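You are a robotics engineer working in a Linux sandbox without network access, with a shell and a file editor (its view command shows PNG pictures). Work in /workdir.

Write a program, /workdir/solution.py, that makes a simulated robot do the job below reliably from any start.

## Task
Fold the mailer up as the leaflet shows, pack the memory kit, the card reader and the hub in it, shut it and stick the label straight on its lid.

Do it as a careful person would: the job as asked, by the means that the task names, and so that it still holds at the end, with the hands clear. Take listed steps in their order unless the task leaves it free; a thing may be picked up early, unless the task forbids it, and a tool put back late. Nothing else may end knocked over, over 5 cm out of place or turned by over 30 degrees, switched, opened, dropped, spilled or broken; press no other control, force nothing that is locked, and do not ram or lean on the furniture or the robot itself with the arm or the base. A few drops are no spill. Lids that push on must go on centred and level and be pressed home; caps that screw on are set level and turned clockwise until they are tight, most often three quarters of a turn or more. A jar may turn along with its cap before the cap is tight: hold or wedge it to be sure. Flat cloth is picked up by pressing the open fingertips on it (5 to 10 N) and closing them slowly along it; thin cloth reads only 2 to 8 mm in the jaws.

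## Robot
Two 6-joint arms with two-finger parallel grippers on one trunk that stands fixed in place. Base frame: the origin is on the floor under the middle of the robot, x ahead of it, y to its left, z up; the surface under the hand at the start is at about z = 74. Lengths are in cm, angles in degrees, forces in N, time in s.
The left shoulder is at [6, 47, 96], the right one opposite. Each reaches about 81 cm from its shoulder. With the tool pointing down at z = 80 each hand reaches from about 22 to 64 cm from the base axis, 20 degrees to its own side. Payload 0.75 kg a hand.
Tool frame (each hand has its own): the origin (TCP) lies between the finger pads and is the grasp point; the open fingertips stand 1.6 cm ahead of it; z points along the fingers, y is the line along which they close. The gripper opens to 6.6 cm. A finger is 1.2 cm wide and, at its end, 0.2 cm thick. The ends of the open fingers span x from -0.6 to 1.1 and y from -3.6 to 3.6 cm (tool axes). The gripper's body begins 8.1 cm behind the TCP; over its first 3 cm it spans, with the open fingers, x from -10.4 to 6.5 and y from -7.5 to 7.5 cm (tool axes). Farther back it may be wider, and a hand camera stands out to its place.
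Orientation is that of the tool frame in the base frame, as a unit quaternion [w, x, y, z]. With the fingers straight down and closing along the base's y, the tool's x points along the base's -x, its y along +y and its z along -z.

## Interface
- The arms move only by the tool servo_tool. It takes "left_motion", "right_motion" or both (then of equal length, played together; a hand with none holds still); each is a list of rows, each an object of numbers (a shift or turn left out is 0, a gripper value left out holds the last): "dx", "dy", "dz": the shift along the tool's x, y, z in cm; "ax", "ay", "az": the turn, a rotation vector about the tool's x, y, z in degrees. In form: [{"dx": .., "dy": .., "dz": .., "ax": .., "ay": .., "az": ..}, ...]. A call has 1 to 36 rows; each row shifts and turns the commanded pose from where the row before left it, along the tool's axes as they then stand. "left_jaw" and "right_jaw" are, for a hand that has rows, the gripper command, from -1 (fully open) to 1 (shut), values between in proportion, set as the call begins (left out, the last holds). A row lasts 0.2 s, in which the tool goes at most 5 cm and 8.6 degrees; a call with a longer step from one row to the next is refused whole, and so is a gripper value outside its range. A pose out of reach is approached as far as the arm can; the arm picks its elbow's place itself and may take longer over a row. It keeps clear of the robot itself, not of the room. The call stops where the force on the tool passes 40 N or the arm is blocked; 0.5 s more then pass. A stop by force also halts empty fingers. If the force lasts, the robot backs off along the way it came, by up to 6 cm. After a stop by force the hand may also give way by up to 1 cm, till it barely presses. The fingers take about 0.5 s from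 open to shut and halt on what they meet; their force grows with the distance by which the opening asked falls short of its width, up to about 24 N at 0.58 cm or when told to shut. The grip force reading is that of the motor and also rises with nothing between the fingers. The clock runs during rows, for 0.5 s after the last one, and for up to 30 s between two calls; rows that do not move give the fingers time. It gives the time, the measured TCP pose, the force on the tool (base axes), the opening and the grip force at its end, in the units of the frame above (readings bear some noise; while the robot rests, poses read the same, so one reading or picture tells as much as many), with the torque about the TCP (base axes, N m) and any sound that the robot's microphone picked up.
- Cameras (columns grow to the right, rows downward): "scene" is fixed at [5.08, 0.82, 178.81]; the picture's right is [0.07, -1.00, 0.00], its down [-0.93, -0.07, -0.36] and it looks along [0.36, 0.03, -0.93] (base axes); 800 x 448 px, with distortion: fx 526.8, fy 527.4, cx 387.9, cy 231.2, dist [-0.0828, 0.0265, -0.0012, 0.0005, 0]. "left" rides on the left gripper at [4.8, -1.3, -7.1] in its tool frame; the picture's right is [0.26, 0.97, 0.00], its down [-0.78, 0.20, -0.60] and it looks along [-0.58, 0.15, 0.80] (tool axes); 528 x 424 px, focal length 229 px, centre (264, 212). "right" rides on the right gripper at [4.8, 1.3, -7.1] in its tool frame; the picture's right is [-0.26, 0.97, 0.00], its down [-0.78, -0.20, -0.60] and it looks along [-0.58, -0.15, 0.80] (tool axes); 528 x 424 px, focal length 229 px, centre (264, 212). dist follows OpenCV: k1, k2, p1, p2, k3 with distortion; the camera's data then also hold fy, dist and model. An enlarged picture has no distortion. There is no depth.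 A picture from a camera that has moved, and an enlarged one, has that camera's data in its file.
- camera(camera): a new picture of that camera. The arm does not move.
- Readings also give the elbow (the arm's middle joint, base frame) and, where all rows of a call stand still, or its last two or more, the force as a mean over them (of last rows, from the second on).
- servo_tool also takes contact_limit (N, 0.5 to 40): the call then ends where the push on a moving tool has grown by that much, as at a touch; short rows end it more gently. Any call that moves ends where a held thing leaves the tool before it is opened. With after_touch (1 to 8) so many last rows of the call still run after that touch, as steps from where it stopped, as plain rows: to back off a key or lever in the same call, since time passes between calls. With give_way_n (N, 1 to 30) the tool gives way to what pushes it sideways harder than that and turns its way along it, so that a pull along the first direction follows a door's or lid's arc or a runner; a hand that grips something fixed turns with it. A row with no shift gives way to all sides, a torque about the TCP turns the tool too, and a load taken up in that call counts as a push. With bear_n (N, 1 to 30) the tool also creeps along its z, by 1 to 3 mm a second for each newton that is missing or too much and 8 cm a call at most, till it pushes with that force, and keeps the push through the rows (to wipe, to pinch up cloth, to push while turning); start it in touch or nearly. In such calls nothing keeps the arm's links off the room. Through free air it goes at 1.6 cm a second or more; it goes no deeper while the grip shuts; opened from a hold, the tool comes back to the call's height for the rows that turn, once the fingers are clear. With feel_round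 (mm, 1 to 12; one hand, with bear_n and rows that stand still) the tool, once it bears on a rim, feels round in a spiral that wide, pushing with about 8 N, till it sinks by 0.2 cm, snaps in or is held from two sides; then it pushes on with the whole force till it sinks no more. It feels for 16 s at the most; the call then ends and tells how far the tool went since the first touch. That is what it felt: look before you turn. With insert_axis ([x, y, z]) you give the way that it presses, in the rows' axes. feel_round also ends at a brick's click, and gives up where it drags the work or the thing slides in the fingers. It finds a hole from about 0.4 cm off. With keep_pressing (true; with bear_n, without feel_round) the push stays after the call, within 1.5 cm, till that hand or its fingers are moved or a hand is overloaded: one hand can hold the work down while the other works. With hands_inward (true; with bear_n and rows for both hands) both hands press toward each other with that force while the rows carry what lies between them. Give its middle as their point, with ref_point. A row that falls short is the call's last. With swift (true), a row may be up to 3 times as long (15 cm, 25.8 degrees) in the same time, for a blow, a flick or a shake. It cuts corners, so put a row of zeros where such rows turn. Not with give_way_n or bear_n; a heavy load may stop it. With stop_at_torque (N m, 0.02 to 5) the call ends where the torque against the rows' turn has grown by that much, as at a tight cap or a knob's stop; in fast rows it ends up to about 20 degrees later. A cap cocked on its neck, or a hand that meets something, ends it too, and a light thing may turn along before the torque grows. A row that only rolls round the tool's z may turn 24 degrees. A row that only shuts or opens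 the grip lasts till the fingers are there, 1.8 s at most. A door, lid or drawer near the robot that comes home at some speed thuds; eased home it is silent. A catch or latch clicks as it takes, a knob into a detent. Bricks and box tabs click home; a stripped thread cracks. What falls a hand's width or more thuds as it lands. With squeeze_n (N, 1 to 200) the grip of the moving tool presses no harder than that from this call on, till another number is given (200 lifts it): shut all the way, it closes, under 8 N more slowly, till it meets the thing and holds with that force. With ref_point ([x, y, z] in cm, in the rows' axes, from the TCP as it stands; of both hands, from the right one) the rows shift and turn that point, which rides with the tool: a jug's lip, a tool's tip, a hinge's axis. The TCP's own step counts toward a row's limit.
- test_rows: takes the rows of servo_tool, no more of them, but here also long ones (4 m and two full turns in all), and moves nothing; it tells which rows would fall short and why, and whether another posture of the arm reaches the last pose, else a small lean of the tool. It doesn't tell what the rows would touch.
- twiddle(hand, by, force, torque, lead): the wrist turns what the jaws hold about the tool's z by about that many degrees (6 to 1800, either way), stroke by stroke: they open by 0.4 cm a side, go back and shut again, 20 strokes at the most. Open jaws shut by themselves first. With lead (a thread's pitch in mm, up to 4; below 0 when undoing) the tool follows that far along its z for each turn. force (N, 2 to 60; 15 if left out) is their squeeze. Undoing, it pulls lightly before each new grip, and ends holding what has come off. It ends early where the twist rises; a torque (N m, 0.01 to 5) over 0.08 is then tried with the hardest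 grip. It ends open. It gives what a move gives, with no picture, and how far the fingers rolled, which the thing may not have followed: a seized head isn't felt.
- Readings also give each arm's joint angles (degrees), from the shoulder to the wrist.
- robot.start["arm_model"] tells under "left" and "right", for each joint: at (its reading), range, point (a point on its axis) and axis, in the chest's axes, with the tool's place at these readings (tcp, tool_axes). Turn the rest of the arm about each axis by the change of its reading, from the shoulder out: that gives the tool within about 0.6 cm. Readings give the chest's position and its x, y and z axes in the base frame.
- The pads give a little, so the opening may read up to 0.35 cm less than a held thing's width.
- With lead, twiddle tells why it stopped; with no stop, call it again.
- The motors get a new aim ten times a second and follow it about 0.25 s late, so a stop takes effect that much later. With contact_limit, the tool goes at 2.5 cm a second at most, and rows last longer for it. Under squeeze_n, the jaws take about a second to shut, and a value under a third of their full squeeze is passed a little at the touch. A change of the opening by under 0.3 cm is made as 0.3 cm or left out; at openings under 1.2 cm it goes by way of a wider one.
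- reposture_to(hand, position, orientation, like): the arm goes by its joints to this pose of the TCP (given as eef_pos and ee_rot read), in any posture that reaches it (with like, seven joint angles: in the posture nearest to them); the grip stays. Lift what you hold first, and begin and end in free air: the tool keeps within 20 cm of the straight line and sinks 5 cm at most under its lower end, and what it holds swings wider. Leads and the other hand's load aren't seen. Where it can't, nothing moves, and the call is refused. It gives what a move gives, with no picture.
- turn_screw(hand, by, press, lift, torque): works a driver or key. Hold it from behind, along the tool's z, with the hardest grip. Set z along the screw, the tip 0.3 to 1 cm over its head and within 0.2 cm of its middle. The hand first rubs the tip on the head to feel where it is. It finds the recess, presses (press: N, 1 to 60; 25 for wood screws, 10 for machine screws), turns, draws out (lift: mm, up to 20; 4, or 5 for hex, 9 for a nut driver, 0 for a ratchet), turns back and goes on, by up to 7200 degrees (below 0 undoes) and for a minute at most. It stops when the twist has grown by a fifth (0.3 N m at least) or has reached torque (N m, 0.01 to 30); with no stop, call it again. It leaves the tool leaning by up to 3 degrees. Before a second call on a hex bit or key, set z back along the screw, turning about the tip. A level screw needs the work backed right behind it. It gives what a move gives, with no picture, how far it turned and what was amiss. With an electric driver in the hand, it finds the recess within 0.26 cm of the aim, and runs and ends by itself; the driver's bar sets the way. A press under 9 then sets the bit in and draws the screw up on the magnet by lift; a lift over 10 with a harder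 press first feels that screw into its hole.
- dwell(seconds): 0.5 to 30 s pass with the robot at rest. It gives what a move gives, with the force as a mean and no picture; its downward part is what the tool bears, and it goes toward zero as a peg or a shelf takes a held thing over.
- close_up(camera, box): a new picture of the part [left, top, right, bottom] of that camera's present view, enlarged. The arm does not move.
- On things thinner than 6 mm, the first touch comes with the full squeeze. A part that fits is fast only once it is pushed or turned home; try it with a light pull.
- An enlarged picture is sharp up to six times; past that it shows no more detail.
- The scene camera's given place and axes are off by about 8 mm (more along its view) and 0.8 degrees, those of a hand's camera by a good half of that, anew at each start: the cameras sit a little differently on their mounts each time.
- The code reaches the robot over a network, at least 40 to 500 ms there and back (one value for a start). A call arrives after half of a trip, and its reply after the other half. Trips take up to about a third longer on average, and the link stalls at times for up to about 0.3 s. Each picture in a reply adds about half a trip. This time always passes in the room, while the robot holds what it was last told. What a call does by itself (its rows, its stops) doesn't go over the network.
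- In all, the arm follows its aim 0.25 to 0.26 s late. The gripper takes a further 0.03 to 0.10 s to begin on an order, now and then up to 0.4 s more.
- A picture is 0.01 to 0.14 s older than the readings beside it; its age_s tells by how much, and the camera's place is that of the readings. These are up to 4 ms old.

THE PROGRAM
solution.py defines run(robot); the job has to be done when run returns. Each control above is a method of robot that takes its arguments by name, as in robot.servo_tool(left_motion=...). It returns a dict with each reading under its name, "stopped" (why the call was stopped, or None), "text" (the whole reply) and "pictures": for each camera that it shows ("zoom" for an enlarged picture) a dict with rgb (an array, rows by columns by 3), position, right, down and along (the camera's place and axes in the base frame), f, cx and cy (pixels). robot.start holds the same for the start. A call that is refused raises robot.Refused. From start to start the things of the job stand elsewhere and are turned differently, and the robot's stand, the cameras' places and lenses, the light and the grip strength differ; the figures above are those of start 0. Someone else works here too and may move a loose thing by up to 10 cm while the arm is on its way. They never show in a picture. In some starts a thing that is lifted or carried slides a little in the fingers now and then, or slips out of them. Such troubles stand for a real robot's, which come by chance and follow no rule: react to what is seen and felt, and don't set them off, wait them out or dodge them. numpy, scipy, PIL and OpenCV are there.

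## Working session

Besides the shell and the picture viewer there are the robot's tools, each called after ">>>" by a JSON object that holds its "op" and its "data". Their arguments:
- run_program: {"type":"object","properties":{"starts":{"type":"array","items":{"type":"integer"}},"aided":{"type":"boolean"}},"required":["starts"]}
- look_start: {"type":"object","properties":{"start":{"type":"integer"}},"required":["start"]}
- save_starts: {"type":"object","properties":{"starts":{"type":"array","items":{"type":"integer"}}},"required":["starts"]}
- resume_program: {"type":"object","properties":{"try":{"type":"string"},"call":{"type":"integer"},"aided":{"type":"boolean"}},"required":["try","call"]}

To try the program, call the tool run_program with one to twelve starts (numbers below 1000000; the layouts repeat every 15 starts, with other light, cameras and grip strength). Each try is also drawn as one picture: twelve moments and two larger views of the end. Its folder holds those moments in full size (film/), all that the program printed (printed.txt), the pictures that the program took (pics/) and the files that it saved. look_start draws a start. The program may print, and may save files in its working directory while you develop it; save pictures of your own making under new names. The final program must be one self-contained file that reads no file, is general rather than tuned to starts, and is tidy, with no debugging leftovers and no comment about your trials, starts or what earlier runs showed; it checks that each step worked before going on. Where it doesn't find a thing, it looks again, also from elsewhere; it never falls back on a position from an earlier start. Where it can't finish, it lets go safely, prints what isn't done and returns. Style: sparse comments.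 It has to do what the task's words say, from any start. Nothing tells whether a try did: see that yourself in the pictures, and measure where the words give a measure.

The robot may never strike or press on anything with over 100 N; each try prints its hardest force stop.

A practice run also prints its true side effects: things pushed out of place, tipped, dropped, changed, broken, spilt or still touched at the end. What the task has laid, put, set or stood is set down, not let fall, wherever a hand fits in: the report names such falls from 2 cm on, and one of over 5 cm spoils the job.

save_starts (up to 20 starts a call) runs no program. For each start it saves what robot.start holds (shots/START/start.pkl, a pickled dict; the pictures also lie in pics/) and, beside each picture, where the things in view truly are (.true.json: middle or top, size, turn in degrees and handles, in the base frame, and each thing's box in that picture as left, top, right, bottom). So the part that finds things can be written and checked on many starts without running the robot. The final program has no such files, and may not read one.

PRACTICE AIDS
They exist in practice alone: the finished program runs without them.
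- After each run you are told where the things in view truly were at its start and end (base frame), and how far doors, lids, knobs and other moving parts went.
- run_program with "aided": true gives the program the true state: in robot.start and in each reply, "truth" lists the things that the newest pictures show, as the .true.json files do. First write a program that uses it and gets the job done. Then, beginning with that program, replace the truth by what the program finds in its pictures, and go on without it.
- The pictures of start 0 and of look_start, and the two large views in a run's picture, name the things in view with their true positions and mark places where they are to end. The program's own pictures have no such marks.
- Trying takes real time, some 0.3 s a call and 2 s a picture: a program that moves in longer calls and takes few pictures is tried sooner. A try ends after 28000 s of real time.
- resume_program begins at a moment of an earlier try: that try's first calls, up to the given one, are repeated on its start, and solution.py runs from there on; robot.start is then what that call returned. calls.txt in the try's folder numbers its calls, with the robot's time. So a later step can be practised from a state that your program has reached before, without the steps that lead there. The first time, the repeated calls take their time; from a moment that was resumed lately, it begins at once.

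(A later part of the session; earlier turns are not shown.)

```bash
cd /workdir/dev; cat fold.py
```

```text
OPEN=6.6
def outward(h,lean=0,tv=0,roll=0): return ori(90-SIDE[h]*(90+roll),SIDE[h]*lean,tv)
def across(h,lean=0,tv=0): return ori(-90,SIDE[h]*lean,tv)
def letter(h): return h[0].upper()
def viewpoint(h,kind='side'):
    u,v,z,R={'side':(17,-2,15,outward(h,20)),'front':(11,-6,14,across(h,12)),'end':(19,-6,12,across(h,8)),'rear':(16,12,13,outward(h,20))}[kind]
    return np.array([SIDE[h]*u,v,z],float),R
class Folder(Bot):
    """The folding moves; h is the hand that works and o the one that holds the mailer down."""
    def park(s):
        for h in list(s.held): s.release(h)
        s.tip(left=0,right=0); s.mv(free=True,jaw=dict(left=OPEN,right=OPEN),**{h:viewpoint(h) for h in HANDS})
    def take_views(s,kinds):
        free=[h for h in HANDS if h not in s.held]; views=[]; s.tip(**dict.fromkeys(free,0))
        for kind in kinds:
            s.mv(free=True,jaw=dict.fromkeys(free,OPEN),**{h:viewpoint(h,kind) for h in free}); views+=[s.hand_view(h) for h in free]
        if len(kinds)>1: s.park()
        return views
    def pinch(s,h):
        s.grip(**{h:0}); return s.arm[h].width>.05
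    def hold(s,h,p,R,width,force):
        if s.held.get(h)!=p:
            for k in list(s.held): s.release(k)
            s.tip(**{h:0}); s.mv(free=True,jaw={h:width},**{h:[((SIDE[h]*9,-1,14),R),(np.add(p,[0,0,8]),R)]}); s.land(**{h:(p,R)}); s.held[h]=p
        s.press(**{h:(0,0,-force)})
    def hold_floor(s,h): s.hold(h,(SIDE[h]*3,-1,.3),across(h),4,17)
    def unhold(s,h):
        s.held.pop(h,None); s.press(**{h:(0,0,0)}); p,R=s.at(h); s.mv(free=True,**{h:(p+[0,0,3],R)})
    def release(s,h):
        s.unhold(h); p,R=s.at(h); s.mv(free=True,**{h:[((p[0]+SIDE[h]*2,min(p[1],0),11),R),viewpoint(h)]})
    def bear_down(s,h,arc,angle,goal):
        force=14; seen=[]
        for _ in range(24):
            a=angle(*s.at(h,True)); seen.append(a)
            if a>goal or len(seen)>6 and a<seen[-4]+.5: return
            force=np.clip(force+np.clip(30-np.linalg.norm(s.r[h+'_force']),-3,3),10,28); p,R,F=arc(a+5)
            if s.mv(rows=4,force={h:np.array(F)*force/np.linalg.norm(F)},**{h:(p,R)}): force-=8
    def front_wall(s,h,o,push=12):
        sd=SIDE[h]; a0=max(s.st['front'],0); gap=min(6.4*cs(a0)[1],2); u=sd*4.5
        s.hold(o,(-sd*1,5.8,.3),outward(o,38),OPEN,17); H=s.at(o); s.tip(**{h:sd*3.3})
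        def arc(a):
            c,n=cs(a); F=np.interp(a,[0,25,60],[push,push*.85,0])*np.interp(a0,[2,8],[1,.6]); N=np.interp(a,[a0,a0+8],[0,4.5])
            edge=on_panel(dict(front=min(a,90)),'front',u,np.interp(a,[25,60],[-11.4,-11.6]),0)-[0,0,np.interp(a,[50,90],[gap+.05,1.2])]
            face=on_panel(dict(front=a),'front',u,np.interp(a,[90,130],[-10.6,-11]),0)
            return edge if a<=90 else face,outward(h,np.interp(a,[30,90],[0,22]),np.interp(a,[0,30],[-7,-2])),(0,F*c+N*n*np.interp(a,[132,145],[1,.6]),-F*n+N*c)
        def holder(a): return (*H,(0,-np.interp(a,[30,60,130],[arc(a0)[2][1]*.7,3,1]),-17))
        p,R,F=arc(a0); s.mv(free=True,jaw={h:OPEN},**{h:((sd*8,-11,10),outward(h,10))})
        s.feel(h,p+[0,-1.6,0],R); s.mv(step=.3,**{h:(p+[0,-.6,0],R)}); s.mv(step=.3,force={h:F,o:holder(0)[2]},**{h:(p,R),o:(None,None)})
        first=a0<4; s.path(steps(a0,28 if first else 135,3),**{h:arc,o:holder})
        if not first:
            s.bear_down(h,arc,lambda p,R:180-np.degrees(np.arcsin(np.clip((p[2]-.3)/5.6,0,1))),160)
            s.path(steps(168,110,6),**{h:lambda a:(*arc(a)[:2],(0,0,0))})
        p,R=s.at(h); s.mv(free=True,force={h:(0,0,0),o:(0,0,-17)},**{h:[(p+[0,-1.5,2],R),(p+[sd*2,-1.5,5],outward(h,20))],o:(None,None)})
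        s.observe('side',front=7 if first else 85)
    def back_wall(s,h,o):
        s.hold(o,(SIDE[h]*2,-2,.4),outward(o,25,-8),0,16)
        if s.st['lid']+s.st['back']<8:
            s.prise_lid(h,o); s.observe('rear',lid=20,back=2)
        elif s.raise_lid(h,o):
            s.haul_back(h,o); s.park(); s.observe('side','front',back=88,lid=-30,earBL=-22,earBR=-22)
        else: s.observe('rear',lid=45,back=4)
    def lid_tool(s,h,a,lean=0,tv=0): return Rz(-SIDE[h]*np.degrees(np.arctan(.35*max(cs(a)[0],0))))@outward(h,lean,tv)
    def prise_lid(s,h,o,push=10):
        sd=SIDE[h]; s.tip(**{h:-sd*3.3}); s.mv(free=True,jaw={h:OPEN},**{h:((sd*12,18,11),s.lid_tool(h,0,10))})
        def arc(a):
            c,n=cs(a); N=np.interp(a,[0,14],[0,2.5]); back=min(a/2,14)
            return on_panel(dict(back=back,lid=a-back),'lid',sd*10.2,20.6)-[0,0,.2],s.lid_tool(h,a,0,np.interp(a,[0,30],[8,2])),(-sd*.33*push,-push*c-N*n,-push*n+N*c)
        p,R,F=arc(0); s.feel(h,p+[sd*.5,1.5,0],R); s.mv(step=.3,**{h:(p+[sd*.2,.6,0],R)})
        s.mv(step=.3,force={h:F,o:(sd*2,push*.65,-17)},**{h:(p,R),o:(None,None)}); s.path(steps(0,48,3),**{h:arc})
        s.mv(free=True,step=1.5,force={h:(0,0,0),o:(0,0,-16)},**{h:(s.at(h)[0]+[sd*1,3.5,.5],None),o:(None,None)})
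        s.mv(free=True,**{h:(s.at(h)[0]+[sd*4,-1,4],outward(h,20))})
    def raise_lid(s,h,o):
        sd=SIDE[h]; s.tip(**{h:-sd*3.3}); a0=s.st['lid']+s.st['back']; gap=min(9*cs(a0)[1],1.8)
        def arc(a):
            c,n=cs(a); back=s.st['back']+np.interp(a,[a0,a0+20],[0,8]); N=np.interp(a,[a0,a0+15],[0,3]); F=np.interp(a,[0,50],[4,0])
            p=on_panel(dict(back=back,lid=a-back),'lid',sd*np.interp(a,[60,90],[10.4,8.3]),20.8,0)-[0,0,np.interp(a,[45,65,90],[gap,2,4.3])]
            return p,s.lid_tool(h,a,np.interp(a,[25,85],[0,25]),np.interp(a,[0,30],[8,0])),(-sd*.33*(F+N*n),-F*c-N*n,-F*n+N*c)
        p,R,F=arc(a0); s.mv(free=True,jaw={h:OPEN},**{h:(p+[sd*3,1.3,8],s.lid_tool(h,a0,15))})
        s.land(**{h:(p+[sd*.4,1.3,0],R)}); s.mv(step=.4,force={h:F,o:(0,2,-16)},**{h:(p,R),o:(None,None)})
        s.path(steps(a0,90,3),**{h:arc}); p,R=s.at(h); s.tip(**{h:0})
        for w in(5,3.5,2,0): s.mv(jaw={h:w},**{h:(p+[0,-w/2-.15,0],R)})
        if s.pinch(h): return True
        s.grip(**{h:3}); s.mv(free=True,force={h:(0,0,0)},**{h:(p+[sd*9,0,6],R)})
    def haul_back(s,h,o):
        sd=SIDE[h]
        def at(a,lid): return on_panel(dict(back=a,lid=lid-a),'lid',sd*8.3,16.6),outward(h,25,90-lid)
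        def arc(a):
            c,n=cs(a); k=np.interp(a,[120,132],[0,1])
            return *at(a,np.interp(a,[10,55,105,120,135,150],[90,90,64,62,85,105])),(1-k)*np.interp(a,[8,20],[0,5])*np.array([0,-n,c])+k*np.array([0,0,-10])
        s.path(steps(8,122,4),**{h:arc})
        s.held.pop(o); s.press(**{o:(0,0,0)}); p,R=s.at(o); s.mv(free=True,**{o:[(p+[-sd*1,0,2],R),(p+[-sd*18,0,8],R)]})
        s.path(steps(122,140,3),**{h:arc})
        s.bear_down(h,arc,lambda p,R:180-np.degrees(np.arcsin(np.clip((p[2]-.15-4.73*np.hypot(R[0,1],R[1,1]))/6.46,0,1))),160)
        s.mv(step=1,force={h:(0,0,-12)},**{h:[at(166,lid) for lid in(100,90,80)]})
        s.path(steps(166,95,5),**{h:lambda a:(*at(a,np.interp(a,[95,130,166],[58,62,80])),(0,0,np.interp(a,[130,166],[0,-12])))})
        s.grip(**{h:4}); p,R=s.at(h); s.mv(free=True,**{h:(p+R@[5,0,-8],R)})
    def fold_ear(s,h,o,wall,top=172):
        sd=SIDE[h]; name='ear'+letter(wall)+letter(h); vs=1 if wall=='back' else -1; e0=s.st[name]; s.hold_floor(o); s.tip(**{h:0})
        def arc(e,off=0,load=1):
            R,t=panel_frames({**s.st,name:e})[name]
            return R@[sd*12.7,vs*7.9,-.2-off]+t,Rz(-sd*vs*np.interp(e,[60,172],[0,24]))@outward(h,45),R[:,2]*load*np.interp(e,[e0,e0+20],[0,2.5])
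        p,R,_=arc(e0,1.6)
        s.mv(free=True,jaw={h:0},**{h:[((sd*18,p[1]*.5,11),R),(p+[sd*5.5,0,5.5],R),(p+[sd*2,0,2],R),(p,R)]})
        s.mv(step=.5,**{h:arc(e0)[:2]}); s.path(steps(e0,top,5),**{h:arc})
        s.path(steps(top,80,8),**{h:lambda e:arc(e,.3,0)}); s.mv(free=True,**{h:(s.at(h)[0]+[sd*5,0,6],None)})
        s.observe('side',**{name:88})
    def tuck_ears(s,h):
        sd=SIDE[h]; R=outward(h,45); s.tip(**{h:0}); s.mv(free=True,jaw={h:4},**{h:[((sd*15,0,9),R),((sd*12,0,2.7),R)]})
        s.mv(step=.6,force={h:(-sd*3,0,0)},**{h:((sd*7.2,0,2.7),R)}); s.mv(step=.6,force={h:(0,0,0)},**{h:((sd*11,0,2.7),R)})
        s.mv(free=True,**{h:((sd*15,0,9),R)})
    def side_wall(s,h,o):
        n=letter(h); s.hold_floor(o)
        if s.st['outer'+n]>22: s.roll_side(h,o)
        elif s.st['inner'+n]>12:
            s.raise_side(h,o); s.observe('end',**{'outer'+n:38,'top'+n:0,'inner'+n:s.st['inner'+n]+4})
        else:
            if h=='right': s.tuck_ears(h)
            s.prise_side(h,o); s.observe('end',**{'inner'+n:26})
    def prise_side(s,h,o,push=8):
        sd=SIDE[h]; n='inner'+letter(h); s.tip(**{h:-sd*3.3}); s.mv(free=True,jaw={h:OPEN},**{h:((sd*22,0,10),across(h))})
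        def arc(a):
            c,k=cs(a); N=np.interp(a,[0,12],[0,3.3]); F=np.interp(a,[0,35,60],[push,push,push*.6])
            return on_panel({n:a},n,sd*22.3,0)-[0,0,np.interp(a,[0,60],[.2,.4])],across(h,np.interp(a,[0,14],[7,0])),(-sd*(F*c+N*k),0,-F*k+N*c)
        p,R,F=arc(0); s.feel(h,p+[sd*1.4,0,0],R); s.mv(step=.3,**{h:(p+[sd*.4,0,0],R)}); s.mv(step=.3,force={h:F,o:(sd*5,0,-17)},**{h:(p,R),o:(None,None)})
        a=45; s.path(steps(0,a,3),**{h:arc})
        while a<64 and s.at(h,True)[0][2]<4.3: s.path(steps(a,a+3,1.5),**{h:arc}); a+=3
        s.mv(free=True,step=1.5,force={h:(0,0,0),o:(0,0,-17)},**{h:(s.at(h)[0]+[sd*3,0,1.5],across(h,10)),o:(None,None)})
    def raise_side(s,h,o):
        sd=SIDE[h]; n=letter(h); s.tip(**{h:-sd*3.3}); c0=s.st['inner'+n]; c1=10+c0/.56; gap=min(6.2*cs(c0)[1]-.1,1.8)
        def arc(a):
            g={'outer'+n:max(a,0),'top'+n:np.interp(a,[-10,14,40],[0,10,6]),'inner'+n:np.interp(a,[-10,14,40],[c0,c1,c1-5])}; t=sum(g.values())
            edge=on_panel(g,'inner'+n,sd*22.7,0,0)-[0,0,gap]; face=on_panel(g,'inner'+n,sd*(22.7-gap),0,0)
            return edge if t<90 else face,across(h,np.interp(t,[60,100],[8,15])),np.interp(a,[-10,10,30,70],[0,1,.7,.5])*np.array([-sd*4,0,1.5])
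        p,R,_=arc(-10); s.mv(free=True,jaw={h:OPEN},**{h:(p+[sd*1.3,0,8],R)}); s.land(**{h:(p+[sd*1.3,0,0],R)}); s.mv(step=.5,**{h:(p,R)})
        s.path(steps(-10,70,2.5),**{h:arc})
        s.path(steps(70,35,6),**{h:lambda a:(arc(a)[0]+[sd*(70-a)/12,0,0],arc(a)[1],(0,0,0))}); s.mv(free=True,**{h:(s.at(h)[0]+[sd*2,0,5],None)})
    def brace(s,o):
        """Draws the two ears on this hand's side together, which stands the front and back walls upright."""
        sd=SIDE[o]; R=Rz(-sd*8)@outward(o,60); s.tip(**{o:0}); p=np.array([sd*5.8,.4,5.9])
        s.mv(free=True,jaw={o:OPEN},**{o:[((sd*4,-1,9),None),((sd*8,0,12),None),(p+[0,0,5],R)]}); s.land(**{o:(p,R)}); s.press(**{o:(0,0,-12)})
        for w in steps(6.6,.4,1.3): s.mv(jaw={o:w},force={o:(0,0,-15)},**{o:((*p[:2],np.interp(w,[.4,6.6],[5,5.9])),R)})
        s.mv(rows=3,jaw={o:1.6},force={o:(0,0,-12)},**{o:((*p[:2],5.3),R)})
    def steady(s,o):
        sd=SIDE[o]; R=outward(o,55); s.tip(**{o:0}); p=np.array([sd*8.2,0,6.6])
        s.mv(free=True,jaw={o:5},**{o:[((sd*4,-1,9),None),((sd*8,0,11),None),(p+[0,0,4],R)]}); s.land(**{o:(p,R)}); s.press(**{o:(0,0,-13)})
    def roll_side(s,h,o):
        sd=SIDE[h]; n=letter(h); a0=s.st['outer'+n]; c0=s.st['inner'+n]; c1=10+c0/.56; t0=a0+c0; t1=96+c0+(c1-c0)*.35; t2=104+c1; t3=178+c1
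        def shape(t):
            a=np.interp(t,[t0,t1],[a0,91]); b=np.interp(t,[t0,t1,t2,t3],[0,5,13,87]); lean=np.interp(t,[185,t3,240,270],[35,20,0,4])
            d=np.interp(t,[t1,t2,t3,240],[1.7,1.9,2.8,4.6]); F,c=panel_frames({'outer'+n:a,'top'+n:b,'inner'+n:t-a-b})['inner'+n]
            p=F@[sd*(16.5+d),0,0]+c; edge=F@[sd*22.7,0,0]+c
            if t<80: p[2]=max(p[2],edge[2]-3.3); p[0]=edge[0]-sd*(edge[2]-p[2])*.2
            if t>240: p[2]=shape(240)[0][2]
            N=np.interp(t,[t0,t1,t2,t2+15,225,245],[0,3,22/d,19/d,19/d,0]); T=np.interp(t,[t1,t2],[0,.25])*N
            return p,across(h,lean,np.interp(t,[150,205],[0,-10])),F@[sd*T,0,N]*[np.interp(t,[180,195],[1,0]),1,1],(9.48-sd*p[0])/cs(lean)[0]
        s.unhold(o); s.steady(o) if s.st['outer'+letter(o)]>80 else s.brace(o)
        p,R,_,_=shape(t0); s.tip(**{h:sd*1.8}); s.mv(free=True,jaw={h:3.6},**{h:[(p+[sd*2.5,0,6],R),(p+[sd*2,0,0],R)]}); s.mv(step=.5,**{h:(p,R)})
        s.path(steps(t0,t2+12,3),**{h:shape}); T=np.r_[t2+12,steps(t2+12,218,13),229,240,250,260,270]
        for b0,b1 in zip(T,T[1:]):
            w=shape(b1)[3]; s.tip(**{h:sd*w/2}); s.path(steps(b0,b1,3),jaw={h:w},**{h:shape})
        s.grip(**{h:0}); s.tip(**{h:0}); p=s.at(h)[0]; s.clicks=0
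        for lift,push in((.4,10),(.4,14),(.6,16)):
            s.mv(force={h:(0,0,0)},**{h:(p+[0,0,lift],across(h,8+10*lift,-10))})
            s.mv(force={h:(0,0,-push)},**{h:(p+[0,0,-.4],across(h,0,-10))})
            if s.clicks>1: break
        s.mv(force={h:(0,0,0)},**{h:(s.at(h,True)[0],None)}); s.grip(**{h:3.6}); s.mv(free=True,**{h:(s.at(h)[0]+[0,1.2,7],None)})
        s.press(**{o:(0,0,0)}); s.mv(free=True,**{o:[(s.at(o)[0]+[0,0,z],None) for z in(1,2,3,7)]}); s.park()
        s.observe('side','front',front=89,back=89,**{'outer'+n:90,'top'+n:85,'inner'+n:95,'earF'+n:90,'earB'+n:90})
    def seat(s,h,force=18,u=8.4,v=0,width=5):
        sd=SIDE[h]; R=outward(h,55); s.tip(**{h:0}); p=np.array([sd*u,v,7.05])
        s.mv(free=True,jaw={h:width},**{h:(p+[0,0,4],R)}); s.land(**{h:(p,R)}); s.press(**{h:(0,0,-force)})
    def lock_side(s,h,o):
        s.seat(h,u=8.2); s.unhold(h); s.park(); s.observe('side',**{'top'+letter(h):94,'inner'+letter(h):86})
    def fold_wing(s,h,o):
        sd=SIDE[h]; n='wing'+letter(h); L0=s.st['lid']; s.tip(**{h:0})
        def arc(w,off=0,load=1):
            R,t=panel_frames({**s.st,n:max(w,0),'lid':np.interp(w,[-10,14,50,90,130,175,190],[L0,-10,-14,-30,-52,-68,-76])})[n]; W=[50,90,130,175]
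            return R@[sd*13,17.2,-.2-off]+t,Rz(-sd*np.interp(w,W,[0,5,15,20]))@outward(h,np.interp(w,W,[55,50,42,32])),R[:,2]*load*np.interp(w,[-10,14,40],[0,4.5,4])
        p,R,_=arc(-10,2.2); s.mv(free=True,jaw={h:0},**{h:[((sd*20,0,14),R),(p+[sd*6,0,1],R),(p,R)]})
        s.hold(o,(sd*2.5,-.5,.3),outward(o,18,-6),1.5,20); s.mv(step=.5,**{h:arc(-10)[:2]}); s.path(steps(-10,175,4),**{h:arc})
        s.path(steps(175,80,8),**{h:lambda w:arc(w,.5,0)}); s.mv(free=True,**{h:(s.at(h)[0]+[sd*7,-2,2],None)})
        s.unhold(o); s.mv(free=True,**{o:(s.at(o)[0]+[0,-2,7],None)}); s.park(); s.observe('side','front',lid=-38,**{n:94})
    def fold_flap(s,h,o):
        sd=SIDE[h]; L0=s.st['lid']+s.st['back']-90
        def at(L,tilt): return on_panel(dict(back=90,lid=L),'flap',-sd*1,22.6,.35),outward(h,np.interp(tilt,[20,50],[12,5]),-tilt)
        def arc(k,load=1): return *at(L0+k*(-62-L0),20+k*39),np.array([0,3,-3*k])*load
        s.seat(o,15); p,R=at(L0,20); s.tip(**{h:sd*3.3})
        s.mv(free=True,jaw={h:OPEN},**{h:[((sd*12,0,20),R),(p-R[:,2]*7+[0,-.5,0],R)]}); s.mv(step=1,**{h:(p+[0,-.5,0],R)})
        for w in(5.2,3.8,2.4,1.2,0): s.tip(**{h:sd*w/2}); s.mv(jaw={h:w},force={h:(0,3,0)},**{h:(p,R)})
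        s.grip(**{h:0}); s.path(steps(0,1,.06),**{h:arc}); s.path(steps(1,.25,.1),**{h:lambda k:arc(k,0)})
        s.grip(**{h:3.3}); p,R=s.at(h); s.mv(free=True,**{h:(p-R[:,2]*9,R)}); s.unhold(o); s.park(); s.observe('side',lid=-39,flap=67)
    def shut(s,h,o):
        """One finger brings the lid over while the other bends the flap in; the holder leaves before the lid reaches it."""
        sd=SIDE[h]; L0=s.st['lid']+s.st['back']-90; f0=min(s.st['flap'],72); s.tip(**{h:-sd*3.3}); bias=np.zeros(3)
        def arc(t):
            L=np.interp(t,[L0,38,50,70,110],[L0,38,44,49,89]); f=np.interp(t,[L0,0,50,70,79,110],[f0,f0+6,f0+6,112,110,90]); g=dict(back=90,lid=L,flap=f)
            c,n=cs(f); d=np.sqrt(6.6**2-(5*n)**2)-5*c; d=np.interp(t,[38,50],[-1.2,d]) if t<=79 else np.interp(t,[79,90,110],[d,5.9,4.6])
            A=on_panel(g,'lid' if d>0 else 'flap',0,22.25-d+.1*np.sign(d),0); front=max(on_panel(g,'flap',0,27.1,0)[2],7.5)
            tilt=np.degrees(np.arcsin(np.clip((front-A[2])/6.6,-1,1))); tilt=np.interp(t,[L0,0,30,46,50],[-15,0,8,8,tilt]) if t<=79 else np.interp(t,[79,110],[tilt,3])
            return A+bias,outward(h,np.interp(t,[20,45],[18,10]),tilt),(0,np.interp(t,[L0,0,38,50,70,110],[0,-2,0,0,2,0]),np.interp(t,[L0,0,38,79,110],[0,-1,-2,-3,-8]))
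        s.seat(o,19,8.4,-2,4.2); p,R,_=arc(L0); H=s.at(o); holder={o:lambda t:(*H,(sd*1,-.7*arc(t)[2][1],-19))}
        s.mv(free=True,jaw={h:OPEN},**{h:[((sd*12,0,20),R),(p-R[:,2]*8+[0,1,0],R)]}); s.mv(step=1,**{h:(p+[0,1,0],R)}); s.mv(step=.5,**{h:(p,R)})
        T=[L0,0,22,38,44,50,57,64,70,76,82,110]
        for t0,t1 in zip(T,T[1:]):
            if t0==82: s.press(**{o:(0,0,0)}); s.mv(free=True,**{o:(H[0]+[-sd*6,0,1],None)}); holder={}
            if s.path(steps(t0,t1,4 if t1<=38 else 1.5),**{h:arc},**holder): break
            bias[:]=np.clip(bias-.6*(s.lag(h)+bias),-1,1)
        s.press(left=(0,0,0),right=(0,0,0)); s.mv(free=True,**{k:(s.at(k)[0]+[SIDE[k]*2,0,7],None) for k in HANDS}); s.park(); s.observe('side','front',lid=91,flap=88)
    def lower_item(s,h,o):
        s.mv(**{h:[((0,0,z),outward(h)) for z in(12,.7)]})
    def stick_label(s,h,o):
        s.mv(**{h:((2.6,-3.1,7.2),Rz(-10)@across(h,70)),o:((3,0,6.65),outward(o,25))})
```

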